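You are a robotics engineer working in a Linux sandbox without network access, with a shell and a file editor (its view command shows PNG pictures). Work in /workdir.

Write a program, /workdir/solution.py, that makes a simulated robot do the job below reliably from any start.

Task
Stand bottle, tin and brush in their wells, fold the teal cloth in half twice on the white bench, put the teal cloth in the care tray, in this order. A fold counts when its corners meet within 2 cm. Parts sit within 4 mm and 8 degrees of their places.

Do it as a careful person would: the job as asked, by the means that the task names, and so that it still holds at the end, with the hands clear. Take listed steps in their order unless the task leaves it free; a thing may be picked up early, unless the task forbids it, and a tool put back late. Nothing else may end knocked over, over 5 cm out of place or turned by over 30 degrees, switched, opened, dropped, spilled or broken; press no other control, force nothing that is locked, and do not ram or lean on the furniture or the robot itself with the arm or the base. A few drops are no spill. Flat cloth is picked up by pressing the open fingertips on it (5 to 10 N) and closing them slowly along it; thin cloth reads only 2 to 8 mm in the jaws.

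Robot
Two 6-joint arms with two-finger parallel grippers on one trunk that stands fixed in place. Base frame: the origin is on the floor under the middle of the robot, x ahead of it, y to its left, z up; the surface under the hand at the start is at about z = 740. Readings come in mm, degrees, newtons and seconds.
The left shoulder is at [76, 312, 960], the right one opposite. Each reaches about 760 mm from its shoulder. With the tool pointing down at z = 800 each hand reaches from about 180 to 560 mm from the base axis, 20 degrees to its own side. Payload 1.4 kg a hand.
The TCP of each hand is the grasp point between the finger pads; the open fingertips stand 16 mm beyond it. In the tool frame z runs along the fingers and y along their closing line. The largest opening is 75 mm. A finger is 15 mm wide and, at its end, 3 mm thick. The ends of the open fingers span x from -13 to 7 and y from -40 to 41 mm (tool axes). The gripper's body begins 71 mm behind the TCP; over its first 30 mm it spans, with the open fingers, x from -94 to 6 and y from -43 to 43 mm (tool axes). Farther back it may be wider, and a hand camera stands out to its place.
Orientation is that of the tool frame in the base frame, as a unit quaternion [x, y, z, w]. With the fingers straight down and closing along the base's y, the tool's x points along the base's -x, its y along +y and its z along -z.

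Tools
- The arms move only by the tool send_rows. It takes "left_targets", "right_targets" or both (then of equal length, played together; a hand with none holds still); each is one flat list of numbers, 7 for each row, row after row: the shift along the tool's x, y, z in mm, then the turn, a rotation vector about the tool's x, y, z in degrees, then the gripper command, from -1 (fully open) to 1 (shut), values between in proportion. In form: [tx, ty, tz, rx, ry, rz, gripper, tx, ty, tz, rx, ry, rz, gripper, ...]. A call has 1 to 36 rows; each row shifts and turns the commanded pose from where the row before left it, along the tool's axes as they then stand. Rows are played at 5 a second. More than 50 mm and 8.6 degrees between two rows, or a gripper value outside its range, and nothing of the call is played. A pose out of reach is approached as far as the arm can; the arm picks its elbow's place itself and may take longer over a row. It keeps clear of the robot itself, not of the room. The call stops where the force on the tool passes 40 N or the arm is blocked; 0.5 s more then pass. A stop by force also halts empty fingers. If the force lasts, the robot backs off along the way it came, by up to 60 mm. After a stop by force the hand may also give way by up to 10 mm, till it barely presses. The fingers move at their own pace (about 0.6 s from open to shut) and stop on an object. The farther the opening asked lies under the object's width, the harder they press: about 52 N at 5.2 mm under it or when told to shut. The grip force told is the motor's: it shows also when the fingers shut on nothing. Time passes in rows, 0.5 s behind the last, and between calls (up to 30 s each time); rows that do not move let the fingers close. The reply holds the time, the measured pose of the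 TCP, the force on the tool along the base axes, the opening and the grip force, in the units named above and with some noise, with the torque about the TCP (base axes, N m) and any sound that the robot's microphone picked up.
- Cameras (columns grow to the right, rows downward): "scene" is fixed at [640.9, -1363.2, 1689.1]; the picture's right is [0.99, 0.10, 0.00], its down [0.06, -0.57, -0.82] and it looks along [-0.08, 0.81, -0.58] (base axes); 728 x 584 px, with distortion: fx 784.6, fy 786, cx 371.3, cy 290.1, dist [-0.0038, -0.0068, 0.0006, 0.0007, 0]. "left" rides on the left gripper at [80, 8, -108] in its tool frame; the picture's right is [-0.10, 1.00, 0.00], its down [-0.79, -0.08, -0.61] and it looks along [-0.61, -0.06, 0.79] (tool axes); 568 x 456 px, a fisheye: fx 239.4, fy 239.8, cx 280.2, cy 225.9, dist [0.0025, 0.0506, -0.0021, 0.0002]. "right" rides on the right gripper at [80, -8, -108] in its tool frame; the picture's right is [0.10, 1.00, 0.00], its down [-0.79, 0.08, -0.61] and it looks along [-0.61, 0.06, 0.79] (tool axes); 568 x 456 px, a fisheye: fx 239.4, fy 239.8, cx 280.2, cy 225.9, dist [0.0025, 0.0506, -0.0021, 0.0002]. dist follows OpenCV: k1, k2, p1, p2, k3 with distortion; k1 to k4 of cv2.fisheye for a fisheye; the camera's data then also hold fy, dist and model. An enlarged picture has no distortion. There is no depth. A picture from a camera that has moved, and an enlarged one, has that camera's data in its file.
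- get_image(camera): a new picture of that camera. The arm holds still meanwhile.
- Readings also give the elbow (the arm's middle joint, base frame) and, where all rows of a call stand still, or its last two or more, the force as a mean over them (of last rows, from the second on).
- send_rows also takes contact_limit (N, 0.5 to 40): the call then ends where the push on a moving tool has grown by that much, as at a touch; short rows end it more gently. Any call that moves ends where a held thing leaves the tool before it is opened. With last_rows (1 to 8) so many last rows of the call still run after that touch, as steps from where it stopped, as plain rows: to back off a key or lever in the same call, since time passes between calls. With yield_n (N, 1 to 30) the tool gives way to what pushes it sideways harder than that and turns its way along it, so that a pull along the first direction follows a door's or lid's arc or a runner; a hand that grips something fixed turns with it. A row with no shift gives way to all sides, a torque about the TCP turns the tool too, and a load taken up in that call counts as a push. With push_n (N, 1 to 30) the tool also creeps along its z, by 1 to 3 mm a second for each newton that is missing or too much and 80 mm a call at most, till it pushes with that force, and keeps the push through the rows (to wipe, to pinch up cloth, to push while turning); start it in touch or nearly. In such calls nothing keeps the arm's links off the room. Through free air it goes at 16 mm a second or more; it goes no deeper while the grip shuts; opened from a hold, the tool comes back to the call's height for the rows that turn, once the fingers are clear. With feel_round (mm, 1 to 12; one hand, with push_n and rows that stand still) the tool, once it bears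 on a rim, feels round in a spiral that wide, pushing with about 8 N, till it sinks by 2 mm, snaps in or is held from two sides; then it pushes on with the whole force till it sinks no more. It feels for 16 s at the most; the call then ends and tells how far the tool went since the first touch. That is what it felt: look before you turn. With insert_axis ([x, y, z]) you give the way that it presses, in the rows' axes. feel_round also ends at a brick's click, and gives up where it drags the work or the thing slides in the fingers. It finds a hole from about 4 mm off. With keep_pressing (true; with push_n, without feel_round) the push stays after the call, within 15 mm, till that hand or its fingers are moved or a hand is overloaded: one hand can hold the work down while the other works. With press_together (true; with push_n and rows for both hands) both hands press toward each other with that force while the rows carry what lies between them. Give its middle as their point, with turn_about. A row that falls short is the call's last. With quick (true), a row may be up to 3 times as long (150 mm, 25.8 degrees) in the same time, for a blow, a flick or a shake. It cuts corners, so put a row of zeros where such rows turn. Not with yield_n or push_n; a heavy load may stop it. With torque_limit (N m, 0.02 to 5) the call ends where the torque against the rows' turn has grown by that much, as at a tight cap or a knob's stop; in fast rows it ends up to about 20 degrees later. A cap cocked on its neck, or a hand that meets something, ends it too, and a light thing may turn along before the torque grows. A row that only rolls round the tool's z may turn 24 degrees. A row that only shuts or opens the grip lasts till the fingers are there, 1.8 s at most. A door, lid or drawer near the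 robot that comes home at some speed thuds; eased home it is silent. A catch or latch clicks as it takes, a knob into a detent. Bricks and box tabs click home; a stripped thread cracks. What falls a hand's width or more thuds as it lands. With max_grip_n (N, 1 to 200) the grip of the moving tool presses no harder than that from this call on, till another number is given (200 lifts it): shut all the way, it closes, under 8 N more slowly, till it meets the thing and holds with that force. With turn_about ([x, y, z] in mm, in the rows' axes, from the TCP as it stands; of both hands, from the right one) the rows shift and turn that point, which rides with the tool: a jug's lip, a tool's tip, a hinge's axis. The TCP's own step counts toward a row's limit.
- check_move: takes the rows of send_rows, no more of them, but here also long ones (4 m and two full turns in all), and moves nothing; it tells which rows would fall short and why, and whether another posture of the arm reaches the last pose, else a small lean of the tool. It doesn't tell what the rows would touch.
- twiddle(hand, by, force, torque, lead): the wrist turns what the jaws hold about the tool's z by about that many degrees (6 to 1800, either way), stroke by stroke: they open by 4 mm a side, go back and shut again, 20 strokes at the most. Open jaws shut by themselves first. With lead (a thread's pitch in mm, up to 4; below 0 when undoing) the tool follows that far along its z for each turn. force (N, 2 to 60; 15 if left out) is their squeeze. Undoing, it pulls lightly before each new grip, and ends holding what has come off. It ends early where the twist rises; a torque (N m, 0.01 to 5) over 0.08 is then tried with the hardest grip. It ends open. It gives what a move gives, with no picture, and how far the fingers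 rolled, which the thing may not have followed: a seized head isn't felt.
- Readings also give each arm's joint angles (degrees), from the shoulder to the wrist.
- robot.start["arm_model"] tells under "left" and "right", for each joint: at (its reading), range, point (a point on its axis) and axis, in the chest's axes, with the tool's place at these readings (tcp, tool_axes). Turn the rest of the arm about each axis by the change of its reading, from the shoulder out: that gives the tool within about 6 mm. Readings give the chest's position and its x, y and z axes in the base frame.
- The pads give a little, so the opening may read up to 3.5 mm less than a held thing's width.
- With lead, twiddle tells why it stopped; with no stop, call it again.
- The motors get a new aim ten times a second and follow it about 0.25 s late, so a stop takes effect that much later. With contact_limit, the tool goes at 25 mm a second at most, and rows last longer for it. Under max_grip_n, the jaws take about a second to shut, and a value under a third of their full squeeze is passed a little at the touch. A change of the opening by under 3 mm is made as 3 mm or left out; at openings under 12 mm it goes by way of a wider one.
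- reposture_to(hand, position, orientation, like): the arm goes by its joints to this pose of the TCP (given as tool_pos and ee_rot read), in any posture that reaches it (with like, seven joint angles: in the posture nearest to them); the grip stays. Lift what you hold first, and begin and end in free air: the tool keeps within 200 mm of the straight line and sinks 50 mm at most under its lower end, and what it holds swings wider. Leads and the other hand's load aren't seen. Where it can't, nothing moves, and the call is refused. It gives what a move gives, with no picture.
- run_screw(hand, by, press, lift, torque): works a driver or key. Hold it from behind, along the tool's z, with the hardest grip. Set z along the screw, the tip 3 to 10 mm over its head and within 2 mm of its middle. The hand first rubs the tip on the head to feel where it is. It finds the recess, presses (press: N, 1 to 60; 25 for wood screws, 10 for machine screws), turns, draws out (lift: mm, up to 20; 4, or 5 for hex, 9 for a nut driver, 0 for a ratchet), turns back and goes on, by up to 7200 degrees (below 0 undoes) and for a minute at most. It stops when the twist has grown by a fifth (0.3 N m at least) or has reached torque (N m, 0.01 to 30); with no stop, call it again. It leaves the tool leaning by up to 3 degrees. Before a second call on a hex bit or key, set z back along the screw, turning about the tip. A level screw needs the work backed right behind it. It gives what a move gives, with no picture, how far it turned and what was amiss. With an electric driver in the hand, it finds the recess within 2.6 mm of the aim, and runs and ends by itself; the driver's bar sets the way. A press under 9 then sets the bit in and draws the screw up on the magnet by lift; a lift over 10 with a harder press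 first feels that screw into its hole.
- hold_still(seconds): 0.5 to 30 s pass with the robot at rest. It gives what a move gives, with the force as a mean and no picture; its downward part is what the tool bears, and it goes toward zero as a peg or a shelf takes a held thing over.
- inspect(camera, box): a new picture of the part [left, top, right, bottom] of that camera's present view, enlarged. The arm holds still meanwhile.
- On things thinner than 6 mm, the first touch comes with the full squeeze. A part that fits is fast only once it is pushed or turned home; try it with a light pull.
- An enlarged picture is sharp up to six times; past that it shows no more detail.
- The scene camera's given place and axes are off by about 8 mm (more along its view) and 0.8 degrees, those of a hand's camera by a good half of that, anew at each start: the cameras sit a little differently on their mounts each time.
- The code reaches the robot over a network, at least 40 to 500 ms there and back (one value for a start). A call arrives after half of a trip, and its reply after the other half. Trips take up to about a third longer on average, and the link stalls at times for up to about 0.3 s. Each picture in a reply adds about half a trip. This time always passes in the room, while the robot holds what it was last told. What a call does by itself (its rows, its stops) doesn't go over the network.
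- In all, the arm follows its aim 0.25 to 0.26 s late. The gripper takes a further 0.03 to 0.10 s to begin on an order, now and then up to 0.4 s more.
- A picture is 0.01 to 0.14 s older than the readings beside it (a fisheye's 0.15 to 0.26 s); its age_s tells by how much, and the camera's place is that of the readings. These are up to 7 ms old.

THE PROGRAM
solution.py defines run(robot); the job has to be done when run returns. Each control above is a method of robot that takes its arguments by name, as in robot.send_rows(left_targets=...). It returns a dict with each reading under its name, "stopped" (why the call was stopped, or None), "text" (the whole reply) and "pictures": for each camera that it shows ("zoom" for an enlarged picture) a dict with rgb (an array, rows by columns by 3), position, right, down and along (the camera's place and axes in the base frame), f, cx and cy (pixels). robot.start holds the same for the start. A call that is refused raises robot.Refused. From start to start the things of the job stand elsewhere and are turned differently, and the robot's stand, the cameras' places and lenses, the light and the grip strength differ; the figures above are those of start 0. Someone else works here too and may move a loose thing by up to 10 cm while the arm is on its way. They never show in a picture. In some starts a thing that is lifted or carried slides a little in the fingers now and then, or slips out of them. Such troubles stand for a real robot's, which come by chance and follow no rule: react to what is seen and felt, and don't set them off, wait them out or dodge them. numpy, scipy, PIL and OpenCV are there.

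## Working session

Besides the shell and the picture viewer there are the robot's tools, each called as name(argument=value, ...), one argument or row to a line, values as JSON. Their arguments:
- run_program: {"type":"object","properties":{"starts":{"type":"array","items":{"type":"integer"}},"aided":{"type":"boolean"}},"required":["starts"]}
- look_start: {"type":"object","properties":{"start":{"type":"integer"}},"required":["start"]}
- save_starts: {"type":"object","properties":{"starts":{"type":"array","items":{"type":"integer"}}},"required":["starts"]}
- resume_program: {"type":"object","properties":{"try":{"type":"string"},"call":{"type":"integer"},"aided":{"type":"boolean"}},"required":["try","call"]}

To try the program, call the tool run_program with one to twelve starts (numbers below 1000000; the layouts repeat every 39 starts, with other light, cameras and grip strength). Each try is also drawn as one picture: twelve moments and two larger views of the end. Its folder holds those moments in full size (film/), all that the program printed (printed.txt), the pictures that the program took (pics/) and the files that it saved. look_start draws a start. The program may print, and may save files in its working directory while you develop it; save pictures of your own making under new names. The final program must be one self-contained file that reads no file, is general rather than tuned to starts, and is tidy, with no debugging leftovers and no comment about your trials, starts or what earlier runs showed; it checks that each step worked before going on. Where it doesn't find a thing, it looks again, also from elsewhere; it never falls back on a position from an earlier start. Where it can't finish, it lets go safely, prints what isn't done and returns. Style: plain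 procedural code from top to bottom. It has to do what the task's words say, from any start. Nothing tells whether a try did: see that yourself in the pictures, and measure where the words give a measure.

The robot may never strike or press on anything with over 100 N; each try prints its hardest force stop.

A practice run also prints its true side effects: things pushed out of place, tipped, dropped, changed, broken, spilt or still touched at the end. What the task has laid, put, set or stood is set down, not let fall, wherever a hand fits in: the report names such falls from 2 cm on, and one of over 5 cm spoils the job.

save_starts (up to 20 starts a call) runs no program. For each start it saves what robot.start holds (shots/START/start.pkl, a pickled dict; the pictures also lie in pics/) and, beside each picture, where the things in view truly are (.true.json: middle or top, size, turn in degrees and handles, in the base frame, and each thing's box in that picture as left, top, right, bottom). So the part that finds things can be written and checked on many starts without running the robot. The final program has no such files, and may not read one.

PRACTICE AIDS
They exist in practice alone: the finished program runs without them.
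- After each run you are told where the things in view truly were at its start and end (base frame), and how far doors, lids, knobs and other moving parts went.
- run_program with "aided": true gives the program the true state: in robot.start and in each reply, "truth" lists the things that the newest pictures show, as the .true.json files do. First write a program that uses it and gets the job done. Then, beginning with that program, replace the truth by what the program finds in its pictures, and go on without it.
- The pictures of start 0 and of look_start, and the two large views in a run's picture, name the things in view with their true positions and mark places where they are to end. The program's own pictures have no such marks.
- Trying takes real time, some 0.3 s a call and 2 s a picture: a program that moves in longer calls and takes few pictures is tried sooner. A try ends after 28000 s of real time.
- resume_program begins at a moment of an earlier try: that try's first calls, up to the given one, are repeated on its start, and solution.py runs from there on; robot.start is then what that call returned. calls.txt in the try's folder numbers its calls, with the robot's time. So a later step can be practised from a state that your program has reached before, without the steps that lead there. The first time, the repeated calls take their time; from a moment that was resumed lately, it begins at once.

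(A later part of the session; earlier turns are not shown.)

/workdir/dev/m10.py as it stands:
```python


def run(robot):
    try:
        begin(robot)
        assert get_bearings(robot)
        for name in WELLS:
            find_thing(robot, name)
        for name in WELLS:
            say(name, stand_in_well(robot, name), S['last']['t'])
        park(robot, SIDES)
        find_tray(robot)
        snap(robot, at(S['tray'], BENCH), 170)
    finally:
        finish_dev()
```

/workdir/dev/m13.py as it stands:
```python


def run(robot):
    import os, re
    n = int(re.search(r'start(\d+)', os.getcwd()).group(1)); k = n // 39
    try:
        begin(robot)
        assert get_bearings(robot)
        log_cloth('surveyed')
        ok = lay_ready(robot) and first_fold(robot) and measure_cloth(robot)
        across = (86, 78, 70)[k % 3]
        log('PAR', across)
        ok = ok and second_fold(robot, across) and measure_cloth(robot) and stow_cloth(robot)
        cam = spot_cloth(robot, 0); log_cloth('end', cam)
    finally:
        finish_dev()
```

```bash
cd /workdir && wc -l src/*.py dev/m13.py dev/m10.py && cat dev/mk.sh && cat src/a_kin.py src/b_move.py
```

```text
  155 src/a_kin.py
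  163 src/b_move.py
  176 src/c_see.py
  376 src/d_survey.py
  229 src/e_plan.py
  238 src/e_things.py
  294 src/e_wells.py
  340 src/f_cloth.py
  125 src/y_dev.py
   16 dev/m13.py
   15 dev/m10.py
 2127 total
#!/bin/bash
# dev build: parts + dev helpers + given main
cd /workdir; cat src/[a-x]_*.py src/y_dev.py "$@" > solution.py; python3 -m py_compile solution.py && wc -l solution.py
"""Stows bottle, tin and brush in their wells, folds the cloth twice and lays it in the tray.

Lengths are in mm and angles in degrees. A pose is a pair (place, axes). Poses are planned where they
truly are; a model of each arm's errors, fitted from its camera's pictures, turns them into readings.
"""
import cv2
import numpy as np
from scipy.ndimage import gaussian_filter1d
from scipy.optimize import least_squares
from scipy.spatial import cKDTree
from scipy.spatial.transform import Rotation as Rot

SIDES = ('left', 'right')
SIGN = {'left': 1.0, 'right': -1.0}
UP = np.array([0.0, 0.0, 1.0])
BENCH = 740.0
S = {}


# ---------------------------------------------------------------- geometry and arms

def rotv(v):
    return cv2.Rodrigues(np.radians(np.asarray(v, float)))[0]


def vec_of(R):
    return Rot.from_matrix(R).as_rotvec(degrees=True)


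def norm(v):
    return np.linalg.norm(v, axis=-1)


def unit(v):
    return np.asarray(v, float) / np.maximum(norm(v), 1e-9)[..., None]


def wrap(a, period=360.0):
    return (a + period / 2) % period - period / 2


def heading(v):
    return np.degrees(np.arctan2(v[1], v[0]))


def along(a):
    return np.array([np.cos(np.radians(a)), np.sin(np.radians(a)), 0.0])


def at(p, z):
    return np.array([p[0], p[1], z], float)


def tool(yaw, pitch=0.0, roll=0.0):
    """Axes of a hand that points down with its back toward yaw, its tips swung that way by pitch and leftward by roll."""
    return rotv([0, 0, yaw]) @ rotv([roll, 0, 0]) @ rotv([0, -pitch, 0]) @ np.diag([-1.0, 1.0, -1.0])


def arm_base(side):
    return np.array([60.0, 300.0 * SIGN[side], 960.0])


def joints_for(side, p, R):
    """Joint angles that put the TCP at p with axes R, and their least distance from a limit."""
    z = R[:, 2]
    w = p - 166.4 * z - 44.0 * R[:, 0] - arm_base(side)
    psi = heading(w)
    out, across = along(psi), along(psi + 90)
    pitch = np.arctan2(z @ out, -z[2])
    swing = np.degrees(np.arcsin(np.clip(z @ across, -1, 1)))
    r = w @ out - 74.05 * np.sin(pitch) - 20.0
    h = w[2] + 74.05 * np.cos(pitch)
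    c = (r * r + h * h - 264.0 ** 2 - 252.2 ** 2) / (2 * 264.0 * 252.2)
    bend = np.arccos(np.clip(c, -1, 1))
    lean = np.degrees(np.arctan2(r, h) - np.arctan2(252.2 * np.sin(bend), 264.0 + 252.2 * np.cos(bend)))
    elbow = np.degrees(bend) + 13.77
    wrist = 180 - np.degrees(pitch) - lean - elbow
    x0 = -(out * np.cos(pitch) + UP * np.sin(pitch))
    spin = np.degrees(np.arctan2(-x0 @ R[:, 1], x0 @ R[:, 0]))
    s = SIGN[side]
    stretch = np.degrees(bend) - 12 - 100 * max(c - 1, 0)
    room = min(118 - lean, lean + 88, 175 - elbow, stretch, 88 - abs(wrist), 88 - abs(swing), 118 - abs(spin), 130 - abs(psi))
    return np.array([-s * psi, lean, elbow, wrist, 90 + s * swing, -s * spin]), room


def links(side, q):
    """Places of shoulder, elbow, wrist and the hand's pivot at these joint angles."""
    out = along(-SIGN[side] * q[0])
    a = np.radians([q[1], q[1] + q[2] - 13.77, q[1] + q[2] + q[3]])
    steps = np.array([264.0, 252.2, 74.05])[:, None] * (np.sin(a)[:, None] * out + np.cos(a)[:, None] * UP)
    return arm_base(side) + 20 * out + np.vstack([np.zeros(3), np.cumsum(steps, 0)])


def pose_for(side, q):
    s = SIGN[side]
    R = tool(-s * q[0], 180 - q[1] - q[2] - q[3]) @ rotv([-s * (q[4] - 90), 0, 0]) @ rotv([0, 0, -s * q[5]])
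    return links(side, q)[3] + 166.4 * R[:, 2] + 44.0 * R[:, 0], R


# The errors of an arm: shift of its base (3), offsets of its joints (6), sag of its wrist (1),
# shift and turn of its camera on the mount (6). ERROR_SPREAD is what to expect of each.
ERROR_SPREAD = np.array([15, 8, 5, 1, 0.8, 0.8, 3, 2, 2.5, 0.5, 4, 4, 4, 0.4, 0.4, 0.4])


def joint_errors(q, errors):
    d = errors[3:9].copy()
    d[3] += (0.4 + errors[9]) * np.sin(np.radians(q[1] + q[2] + q[3]))
    return d


def true_pose(side, pose, errors=None):
    """Where the hand is when it reads this pose."""
    errors = S['errors'][side] if errors is None else errors
    q = joints_for(side, *pose)[0]
    p0, R0 = pose_for(side, q)
    p1, R1 = pose_for(side, q + joint_errors(q, errors))
    return pose[0] + p1 - p0 + errors[:3], R1 @ R0.T @ pose[1]


def reading_for(side, pose):
    """What the hand reads when it is at this pose."""
    errors = S['errors'][side]
    p = pose[0] - errors[:3]
    q = joints_for(side, p, pose[1])[0]
    p0, R0 = pose_for(side, q)
    p1, R1 = pose_for(side, q - joint_errors(q, errors))
    return p + p1 - p0, R1 @ R0.T @ pose[1]


# Outermost points of fingers, gripper body and camera in the tool frame.
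HULL = np.array([[x, y, z] for x, half, z in ((6, 41, 16), (-9, 41, 16), (7, 64, -52), (-62, 64, -52), (-94, 44, -62),
                                              (72, 26, -110), (95, 26, -124)) for y in (-half, half)], float)


def off_body(side, pose):
    """How far a hand that reads this pose keeps off the robot's stand and the arm's base, beyond what the robot allows."""
    points = HULL @ pose[1].T + pose[0]
    d = points[:, ::2] - [150.0, 850.0]
    return min((norm(np.maximum(d, 0)) + np.minimum(d.max(1), 0)).min(), norm((points - arm_base(side))[:, :2]).min() - 55) - 16


def room_at(side, pose):
    """How far the joints stay from their limits, and the hand from the robot, at this pose; below zero it is out of reach."""
    told = reading_for(side, pose)
    return min(joints_for(side, pose[0] - S['errors'][side][:3], pose[1])[1] + 3, joints_for(side, *told)[1], 3 + off_body(side, told))


def leaned(side, pose, room=4.0, most=60):
    """The pose with the fingertips swung away from the arm's base by no more than its reach asks."""
    across = along(heading(pose[0] - arm_base(side)) + 90)
    for lean in range(0, most + 1, 2):
        R = rotv(-across * lean) @ pose[1]
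        if room_at(side, (pose[0], R)) >= room:
            break
    return pose[0], R


# ---------------------------------------------------------------- moving

def note(reply):
    if 'left_tool_pos' in reply:
        S['last'] = reply
    return reply


def reading(side):
    r = S['last']
    return np.array(r[side + '_tool_pos'], float), Rot.from_quat(r[side + '_ee_rot']).as_matrix()


def where(side):
    return true_pose(side, reading(side))


def width(side):
    return S['last'][side + '_gripper_width']


def force(side):
    return np.array(S['last'][side + '_contact_force'], float)


def grip_for(opening):
    return float(np.clip(1 - opening / 37.5, -1, 1))


def begin(robot):
    S.clear()
    note(robot.start)
    S['errors'] = {s: np.zeros(16) for s in SIDES}
    S['sightings'] = {s: [] for s in SIDES}
    S['tips'] = {s: [] for s in SIDES}
    S['things'], S['seated'] = {}, []
    S['aim'] = {s: reading(s) for s in SIDES}
    S['grip'] = {s: grip_for(width(s)) if S['last'][s + '_grasp_force'] < 3 else 1.0 for s in SIDES}


def play(robot, paths, **options):
    """Plays rows (reading's place, axes, grip) on one hand or both. Gives why they ended early, or None."""
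    n = max(len(rows) for rows in paths.values())
    paths = {s: rows + rows[-1:] * (n - len(rows)) for s, rows in paths.items()}
    for first in range(0, n, 36):
        targets = {}
        for s, rows in paths.items():
            p, R = S['aim'][s]
            flat = []
            for p1, R1, g in rows[first:first + 36]:
                flat += [*(R.T @ (p1 - p)), *vec_of(R.T @ R1), g]
                p, R = p1, R1
            targets[s + '_targets'] = [round(float(x), 4) for x in flat]
            S['aim'][s], S['grip'][s] = (p, R), g
        why = note(robot.send_rows(**targets, **options))['stopped']
        log_play(paths, options)  #DEV
        if not why and 'push_n' not in options and any(norm(reading(s)[0] - S['aim'][s][0]) > 30 for s in paths):
            why = 'fell short'
        if why or 'push_n' in options:
            take_up(paths)
        if why:
            return why
    return None


def take_up(sides, share=1.0):
    """Draws what the hands are believed to be told toward what they read."""
    for s in sides:
        (p, R), (p1, R1) = S['aim'][s], reading(s)
        S['aim'][s] = p + share * (p1 - p), R @ rotv(share * vec_of(R.T @ R1))


def row_count(a, b, step, turn):
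    return max(norm(b[0] - a[0]) / step, norm(vec_of(a[1].T @ b[1])) / turn)


def straight(a, b, n):
    v = vec_of(a[1].T @ b[1])
    return [(a[0] + (b[0] - a[0]) * k / n, a[1] @ rotv(v * k / n)) for k in range(1, n + 1)]


def by_joints(side, a, b, step, turn):
    qa, qb = joints_for(side, *a)[0], joints_for(side, *b)[0]
    fine = [pose_for(side, qa + (qb - qa) * k / 30) for k in range(31)]
    n = max(1, int(np.ceil(30 * max(row_count(u, v, step, turn) for u, v in zip(fine, fine[1:])))))
    return [pose_for(side, qa + (qb - qa) * k / n) for k in range(1, n + 1)]


def move(robot, goals, step=25.0, turn=7.0, **options):
    """Takes the hands on straight lines through their poses, in step with each other."""
    goals = {s: [reading_for(s, pose) for pose in (g if isinstance(g, list) else [g])] for s, g in goals.items()}
    here = {s: S['aim'][s] for s in goals}
    paths = {s: [] for s in goals}
    for k in range(max(len(g) for g in goals.values())):
        there = {s: g[min(k, len(g) - 1)] for s, g in goals.items()}
        n = max(1, int(np.ceil(max(row_count(here[s], there[s], step, turn) for s in goals))))
        for s in goals:
            paths[s] += [(*pose, S['grip'][s]) for pose in straight(here[s], there[s], n)]
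        here = there
    return play(robot, paths, **options)


def travel(robot, goals, step=40.0, turn=8.0):
    """Takes the hands through free air by their joints, never much below the lower end of a leg."""
    paths = {}
    for s, g in goals.items():
        here, paths[s] = S['aim'][s], []
        for pose in g if isinstance(g, list) else [g]:
            there = reading_for(s, pose)
            floor = min(here[0][2], there[0][2])
            for p, R in by_joints(s, here, there, 0.9 * step, turn)[:-1]:
                for z in np.arange(floor, p[2], -5.0):
                    if joints_for(s, at(p, z), R)[1] > 0:
                        p = at(p, z)
                        break
                paths[s].append((p, R))
            paths[s].append(there)
            here = there
        rows, here = [], S['aim'][s]
        for pose in paths[s]:
            rows += straight(here, pose, max(1, int(np.ceil(row_count(here, pose, 49.0, 8.5)))))
            here = pose
        paths[s] = [(*pose, S['grip'][s]) for pose in rows]
    why = play(robot, paths)
    take_up(goals, 0.3)
    return why


def nudge(robot, shifts, step=10.0, **options):
    """Shifts the hands by so much from what they were last told."""
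    n = max(1, int(np.ceil(max(norm(d) for d in shifts.values()) / step)))
    paths = {s: [(S['aim'][s][0] + d * k / n, S['aim'][s][1], S['grip'][s]) for k in range(1, n + 1)] for s, d in shifts.items()}
    return play(robot, paths, **options)


def correct(robot, goals, gain=1.0, step=10.0):
    """Tells the hands to go as far as they truly are from their poses."""
    paths = {}
    for s, pose in goals.items():
        (p, R), (p1, R1), here = reading_for(s, pose), reading(s), S['aim'][s]
        there = here[0] + gain * (p - p1), rotv(gain * vec_of(R @ R1.T)) @ here[1]
        paths[s] = [(*x, S['grip'][s]) for x in straight(here, there, 1 + int(row_count(here, there, step, 4.0)))]
    return play(robot, paths)


def settle(robot, goals, within=0.8, tries=4):
    """Corrects the hands till they have truly got to their poses."""
    for _ in range(tries):
        off = {s: pose for s, pose in goals.items() if row_count(where(s), pose, within, within) > 1}
        if not off or correct(robot, off, 0.85):
            break


def set_grip(robot, sides, opening, rows=1, **options):
    g = grip_for(opening)
    paths = {s: [(*S['aim'][s], S['grip'][s] + (g - S['grip'][s]) * k / rows) for k in range(1, rows + 1)] for s in sides}
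    return play(robot, paths, **options)


def wait(robot, sides, rows=1, **options):
    return play(robot, {s: [(*S['aim'][s], S['grip'][s])] * rows for s in sides}, **options)
```

```bash
cd /workdir && cat src/f_cloth.py dev/m13.py
```

```text
# ---------------------------------------------------------------- measuring the cloth

def outline_in(cam):
    """The points of the cloth's outline that lie against bare bench, and their inward normals."""
    rim, ok = cloth_rim(cam)
    if len(rim) and 'hand' not in cam:
        for name, pose in S['things'].items():
            ok &= sample(cv2.dilate(covers(cam, name, pose), np.ones((15, 15))), project(cam, rim)) == 0
    return rim[ok], np.cross(UP, rim_tangents(rim))[ok]


def edge_line(outline, guess, inward, half, depth=40.0):
    """The straight edge across from guess, as a point on it and its inward normal; None where it doesn't show."""
    points, normals = outline
    side = np.cross(inward, UP)
    a, d = (points - guess) @ side, (points - guess) @ inward
    near = (np.abs(a) < half) & (np.abs(d) < depth) & (normals @ inward > 0.85)
    if near.sum() < max(4, half / 5):
        return None
    fit = least_squares(lambda x: np.r_[x[0] + x[1] * a[near] - d[near], 8 * x[1]], [np.median(d[near]), 0.0], loss=robust(near.sum())).x
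    return at(guess + fit[0] * inward, CLOTH_LEVEL), unit(inward - fit[1] * side)


def crossing(a, b):
    return at(np.linalg.solve([a[1][:2], b[1][:2]], [a[0] @ a[1], b[0] @ b[1]]), CLOTH_LEVEL)


def corner_near(outline, guess, one, other, half):
    """The corner near guess between the edges that have these inward normals, or None."""
    corner = None
    for half, depth in ((half, 40.0), (11.0, 10.0)):
        lines = [edge_line(outline, guess + b * (half + 1), a, half, depth) for a, b in ((one, other), (other, one))]
        if None in lines:
            break
        corner = guess = crossing(*lines)
    return corner


def spot_cloth(robot, rank):
    """Takes the hands out of the way and looks at the cloth. Gives the enlarged picture, or None."""
    park(robot, SIDES, around(S['corners'].mean(0), 200), rank)
    rim = cloth_rim(picture(robot, 'scene'))[0]
    return zoom_on(robot, 'scene', rim, 25.0) if len(rim) > 100 else None


def measure_cloth(robot):
    """Finds the corners (near left, near right, far right, far left) of the cloth as it lies. Gives whether it did."""
    for rank in range(3):
        cam = spot_cloth(robot, rank)
        if cam is None:
            continue
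        rim, outline = cloth_rim(cam)[0], outline_in(cam)
        yaw = wrap(cv2.minAreaRect(rim[:, :2].astype(np.float32))[2], 90)
        lines, unseen = [], 0
        for inward in (along(yaw + a) for a in (0, 90, 180, 270)):
            side = np.cross(inward, UP)
            guess = inward * np.percentile(rim @ inward, 3) + side * (np.min(rim @ side) + np.ptp(rim @ side) / 2)
            lines.append(edge_line(outline, guess, inward, np.ptp(rim @ side) / 2 - 15, 25.0))
            if lines[-1] is None:
                lines[-1], unseen = (guess, inward), unseen + 1
        rough = [crossing(lines[k - 1], lines[k]) for k in range(4)]
        fine = [corner_near(outline, rough[k], lines[k - 1][1], lines[k][1], 25.0) for k in range(4)]
        S['corners'] = np.array([a if b is None else b for a, b in zip(rough, fine)])
        log_cloth('measured', unseen, cam)  #DEV
        if unseen <= 1:
            return True
    return False


def cloth_axes():
    """The directions of the cloth's sides: away from the robot, and to the left."""
    c = S['corners']
    yaw = heading(c[2] + c[3] - c[0] - c[1] + np.cross(c[0] + c[3] - c[1] - c[2], UP))
    return along(yaw), along(yaw + 90)


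def has_size(wide, deep, within):
    return np.abs(side_lengths(S['corners']) - CLOTH_SIDE * np.array([wide, deep, wide, deep])).max() < within


def bench_edge():
    """How far ahead the bench begins, by the scene camera's last view."""
    cam, nearest = S['scene_view'], min(S['tray'][0] - TRAY_HALF[0], S['corners'][:, 0].min())
    steps = np.arange(nearest - 130, nearest + 12, 2.0)
    grid = np.stack(np.meshgrid(steps, S['tray'][1] + np.arange(-200, 560, 20.0), [BENCH]), -1)[:, :, 0]
    rise = np.median(gaussian_filter1d(sample(colours(cam).mean(2), project(cam, grid)), 1.5, axis=1, order=1), axis=0)
    return steps[np.argmax(rise)] if rise.max() > 0.025 else nearest


# ---------------------------------------------------------------- handling the cloth

def squeeze(side):
    return S['last'][side + '_grasp_force']


def has_cloth(side):
    return width(side) > 0.5


def plies(side):
    """About how many layers of cloth the jaws hold."""
    return width(side) / (1.5 - 0.009 * squeeze(side))


def fingertips(side):
    p, R = where(side)
    return p + 16 * R[:, 2]


def tips_at(point, yaw, pitch=0.0, tilt=0.0):
    """The hand's pose with the lowest corners of its fingers at point."""
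    R = tool(yaw, pitch, tilt)
    return point - R @ [np.clip(2.0 * pitch, -7.0, 6.5) - 1.0, 0.0, 16.0], R


def pitch_for(side, point, yaw):
    """The least pitch with which the fingertips reach a point, else the one that comes nearest to it."""
    best = -np.inf, 0
    for pitch in sorted(range(-20, 47, 2), key=abs):
        pose = tips_at(point, yaw, pitch)
        room = room_at(side, pose)
        best = max(best, (min(room, joints_for(side, *reading_for(side, pose))[0][2] - 43) if room > 0 else room - 50, pitch))
        if best[0] >= 3:
            break
    return best[1]


def reach_to(side, point, yaw, tilt=0.0):
    return tips_at(point, yaw, pitch_for(side, point, yaw), tilt)


def carry(robot, tracks, step=16.0):
    """Takes the fingertips through their points, each with its yaw, the hands pitched no more than their reach asks."""
    here = {}
    for s in tracks:
        p, R = true_pose(s, S['aim'][s])
        yaw = heading(R[:, 1]) - 90
        pitch = np.degrees(np.arcsin(R[:, 2] @ along(yaw)))
        here[s] = np.r_[p - tips_at(np.zeros(3), yaw, pitch)[0], wrap(yaw), pitch]
    rows = {s: [here[s][:4]] for s in tracks}
    for there in zip(*tracks.values()):
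        there = {s: np.r_[p, yaw] for s, (p, yaw) in zip(tracks, there)}
        n = int(max(max(norm(there[s][:3] - rows[s][-1][:3]) / step, abs(there[s][3] - rows[s][-1][3]) / 4) for s in tracks)) + 1
        for s in tracks:
            rows[s] += list(np.linspace(rows[s][-1], there[s], n + 1)[1:])
    goals = {}
    for s in tracks:
        need = np.array([here[s][4]] + [pitch_for(s, row[:3], row[3]) for row in rows[s][1:]])
        ease = 3.0 * np.abs(np.subtract.outer(*[np.arange(len(need))] * 2))
        pitches = np.maximum(need - ease, 0).max(1) + np.minimum(need + ease, 0).min(1)
        goals[s] = [tips_at(row[:3], row[3], pitch) for row, pitch in zip(rows[s][1:], pitches[1:])]
    move(robot, goals, step=45.0, turn=8.0)
    return {s: poses[-1] for s, poses in goals.items()}


def press(robot, poses, opening, push):
    """Brings the fingertips down on the cloth."""
    set_grip(robot, poses, opening)
    above = {s: raised(pose, 4) for s, pose in poses.items()}
    move(robot, above, step=15)
    settle(robot, above, 0.7, 3)
    wait(robot, poses, 7, push_n=push)


def lift_off(robot, sides, by):
    """Raises hands that have pressed on something."""
    low = {s: reading(s)[0][2] for s in sides}
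    for rise in (24, 12, 12, 12, 12):
        down = {s: rise * UP for s in sides if reading(s)[0][2] < low[s] + 6}
        if down:
            nudge(robot, down, step=8)
    take_up(sides)
    return carry(robot, {s: [(at(fingertips(s), BENCH + by), wrap(heading(where(s)[1][:, 1]) - 90))] for s in sides})


def pinch(robot, edges, opening, push, tilt, gap=4.0):
    """Presses the fingertips down astride the cloth's edge and closes them along it, the inner one staying where it pins the layers.

    Edges gives for each hand a point of the edge, its inward normal and the hand's yaw."""
    poses = {s: reach_to(s, p + inward * (opening / 2 - gap), yaw, tilt * np.sign(along(yaw + 90) @ inward)) for s, (p, inward, yaw) in edges.items()}
    press(robot, poses, opening, push)
    log('pressed', [(np.round(where(s)[0] - poses[s][0], 1), np.round(vec_of(poses[s][1].T @ where(s)[1]), 1)) for s in edges])  #DEV
    steps = [*np.linspace(opening, 12, int((opening - 12) / 3.3) + 1)[1:], 0.0]
    play(robot, {s: [(S['aim'][s][0] + inward * ((opening - max(w, 3)) / 2 + 0.15 * k), S['aim'][s][1], grip_for(w))
                     for k, w in enumerate(steps, 1)] for s, (_, inward, _) in edges.items()}, push_n=push)
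    for _ in range(2):
        if any(width(s) > 10.5 for s in edges):
            set_grip(robot, edges, 0, 1, push_n=push)
    log('PINCH', [(width(s), squeeze(s), round(plies(s), 1)) for s in edges], [round((fingertips(s) - e[0]) @ e[1], 1) for s, e in edges.items()])  #DEV


def hover(robot, edges, opening):
    """Takes the hands to a little over the edges that they are to pinch."""
    set_grip(robot, edges, 75)
    go_to(robot, {s: reach_to(s, p + inward * (opening / 2 - 4) + 45 * UP, yaw) for s, (p, inward, yaw) in edges.items()})
    wait(robot, edges)


def slide(robot, shift):
    """Presses on the cloth's leading part and slides it over the bench."""
    middle = S['corners'].mean(0)
    options = [(s, middle + unit(shift) * lead + [-back, 0, 0]) for lead in (125, 90, 50, 0) for back in (0, 25, 50) for s in SIDES]
    side, point = min(options, key=lambda o: max(10, *(abs(pitch_for(o[0], o[1] + d, 0)) for d in (0, shift))))
    pitch = max(pitch_for(side, point + d, 0) for d in (0, shift))
    pose = tips_at(point, 0, pitch)
    go_to(robot, {side: reach_to(side, point + 45 * UP, 0)})
    press(robot, {side: pose}, 50, 5)
    nudge(robot, {side: shift}, step=12, push_n=5)
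    lift_off(robot, [side], 60)


def lay_ready(robot):
    """Slides the open cloth clear of the tray and the bench's edge, to where both hands reach it. Gives whether it lies open."""
    for attempt in range(4):
        if not measure_cloth(robot) or not has_size(1, 1, 25):
            return False
        c = S['corners']
        S['bench_edge'] = bench_edge()
        S['work'] = np.array([max(470, S['bench_edge'] + 178), max(130, S['tray'][1] + TRAY_HALF[1] + 215), BENCH])
        shift = np.array([max(max(255, S['bench_edge'] + 25) - c[:2, 0].min(), 0), S['work'][1] - c[:, 1].mean(), 0])
        log('work', S['bench_edge'], S['work'], 'shift', shift)  #DEV
        if attempt == 3 or (shift[0] < 10 and abs(shift[1]) < 25):
            return True
        slide(robot, shift + 8 * unit(shift))


def first_fold(robot):
    """Lays the near corners on the far ones with both hands."""
    opening, inset = 40.0, 10.0
    ahead, left = cloth_axes()
    yaws = {s: heading(ahead) - 90 * SIGN[s] for s in SIDES}
    corners = dict(zip(SIDES, S['corners']))
    hover(robot, {s: (corners[s] - SIGN[s] * inset * left, ahead, yaws[s]) for s in SIDES}, opening)
    for s in SIDES:
        seen = corner_near(outline_in(picture(robot, s)), corners[s], ahead, -SIGN[s] * left, 22.0)
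        log('corner', s, None if seen is None else seen - corners[s])  #DEV
        if seen is None:
            return False
        corners[s] = seen
    pinch(robot, {s: (corners[s] - SIGN[s] * inset * left, ahead, yaws[s]) for s in SIDES}, opening, 9, 1.5)
    half = norm(fingertips('left') - fingertips('right')) / 2 - 1
    lift_off(robot, SIDES, 30)
    start = (fingertips('left') + fingertips('right')) / 2
    end = S['work'] + [-250, 0, 120]
    end[0] = min(end[0], start[0] - 10) if start[0] > 235 else end[0]
    carry(robot, {s: [(p + [0, SIGN[s] * half, 0], -90 * SIGN[s]) for p in (at((start + end) / 2, BENCH + 80), end)] for s in SIDES})
    dev_grips(robot, SIDES)  #DEV
    far = {s: at(end + [255, SIGN[s] * CLOTH_SIDE / 2, 0], CLOTH_LEVEL) for s in SIDES}
    outline = outline_in(zoom_on(robot, 'scene', np.array(list(far.values())), 100.0))
    far = {s: corner_near(outline, far[s], along(180), along(-90 * SIGN[s]), 35.0) for s in SIDES}
    log_cloth('dragged', far)  #DEV
    if any(p is None for p in far.values()):
        return False

    def way(points):
        left = unit(far['left'] - far['right'])
        ahead, middle = np.cross(left, UP), at(far['left'] + far['right'], 2 * BENCH) / 2
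        return {s: [(middle + (a - opening + 3) * ahead + SIGN[s] * half * left + h * UP, heading(ahead) - 90 * SIGN[s]) for a, h in points] for s in SIDES}
    carry(robot, way([(-155, 136), (-85, 104), (-29, 52)]))
    for s in SIDES:
        seen = corner_near(outline_in(picture(robot, s)), far[s], along(180), along(-90 * SIGN[s]), 18.0)
        log('far corner', s, None if seen is None else seen - far[s])  #DEV
        far[s] = seen if seen is not None and norm(seen - far[s]) < 25 else far[s]
    log_cloth('near the end', far)  #DEV
    settle(robot, carry(robot, way([(-4, 16), (0, 7)])), 1.5, 2)
    log('release', [fingertips(s) for s in SIDES], [width(s) for s in SIDES])  #DEV
    set_grip(robot, SIDES, 24)
    carry(robot, way([(opening + 2, 9)]), 6.0)
    wait(robot, SIDES, 5, push_n=2)
    lift_off(robot, SIDES, 55)
    dev_grips(robot, SIDES)  #DEV
    return True


def second_fold(robot, across=80.0, opening=46.0):
    """Lays the right end of the folded cloth on its left end."""
    side = 'left'
    ahead, left = cloth_axes()
    yaw, c = heading(ahead), S['corners']
    point = c[2] - across * ahead
    hover(robot, {side: (point, left, yaw)}, opening)
    line = edge_line(outline_in(picture(robot, side)), point, left, 20.0)
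    log('edge', None if line is None else line[0] - point)  #DEV
    if line is None:
        return False
    pinch(robot, {side: (line[0], left, yaw)}, opening, 10, 2.5)
    lift_off(robot, [side], 25)
    passes_bottle = well_of('bottle')[0][0] < c[2][0] + 35
    drag = max(c[3][1] - max(185, S['tray'][1] + TRAY_HALF[1] + (320 if passes_bottle else 230)), 10)
    end = at(c[3] - across * ahead - drag * left, BENCH)
    carry(robot, {side: [(end - 290 * left + 45 * UP, yaw), (end - 260 * left + 70 * UP, yaw)]})
    dev_grips(robot, [side])  #DEV
    carry(robot, {side: [(end - (155 + opening - 10) * left + 80 * UP, yaw)]})
    cam = picture(robot, side)
    corner = corner_near(outline_in(cam), end + across * ahead, -ahead, -left, 30.0)
    line = edge_line(outline_in(cam), end, -left, 70.0)
    log_cloth('dragged2', corner, line, end + across * ahead)  #DEV
    if corner is not None and line is not None:
        left = -line[1]
        ahead = np.cross(left, UP)
        end, yaw = at(corner - across * ahead, BENCH), heading(ahead)
    settle(robot, carry(robot, {side: [(end + (a - opening + 10) * left + h * UP, yaw) for a, h in ((-85, 65), (-29, 40), (-4, 19), (0, 11))]}), 1.5, 2)
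    log('release', fingertips(side), width(side))  #DEV
    snap(robot, end - 86 * left, 130)  #DEV
    set_grip(robot, [side], 24)
    carry(robot, {side: [(end + 8 * left + 12 * UP, yaw)]}, 6.0)
    pat = end + (across - 14) * ahead - 22 * left
    carry(robot, {side: [(end + 8 * left + 60 * UP, yaw), (pat + 57 * UP, yaw), (pat + 12 * UP, yaw)]})
    wait(robot, [side], 5, push_n=2)
    lift_off(robot, [side], 60)
    dev_grips(robot, [side])  #DEV
    return True


def stow_cloth(robot, opening=37.0, gap=9.0):
    """Draws the folded cloth by its last crease over the tray's wall into the tray."""
    side = 'right'
    ahead, left = cloth_axes()
    yaw, c = heading(ahead), S['corners']
    point = (c[1] + c[2]) / 2
    hover(robot, {side: (point, left, yaw)}, opening)
    line = edge_line(outline_in(picture(robot, side)), point, left, 20.0)
    log('edge', None if line is None else line[0] - point)  #DEV
    if line is None:
        return False
    pinch(robot, {side: (line[0], left, yaw)}, opening, 13, 5, gap)
    lift_off(robot, [side], 20)
    goal, turn = in_tray(S['tray'], [-34, 0, 4]), S['tray'][2]
    back = along(turn + 90)
    start = fingertips(side)
    run = (start - goal) @ back - TRAY_HALF[1]
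    points = [start - 0.15 * run * back, goal + (TRAY_HALF[1] + 0.4 * run) * back + 40 * UP, goal + (TRAY_HALF[1] + 10) * back + 62 * UP,
              goal + 40 * back + 65 * UP, goal - 72 * back + 50 * UP, goal - 72 * back + 12 * UP]
    carry(robot, {side: [(p, turn) for p in points]}, 14.0)
    snap(robot, goal, 140)  #DEV
    set_grip(robot, [side], 24)
    carry(robot, {side: [(at(fingertips(side), BENCH + 90), turn)]})
    return True


def run(robot):
    import os, re
    n = int(re.search(r'start(\d+)', os.getcwd()).group(1)); k = n // 39
    try:
        begin(robot)
        assert get_bearings(robot)
        log_cloth('surveyed')
        ok = lay_ready(robot) and first_fold(robot) and measure_cloth(robot)
        across = (86, 78, 70)[k % 3]
        log('PAR', across)
        ok = ok and second_fold(robot, across) and measure_cloth(robot) and stow_cloth(robot)
        cam = spot_cloth(robot, 0); log_cloth('end', cam)
    finally:
        finish_dev()
```

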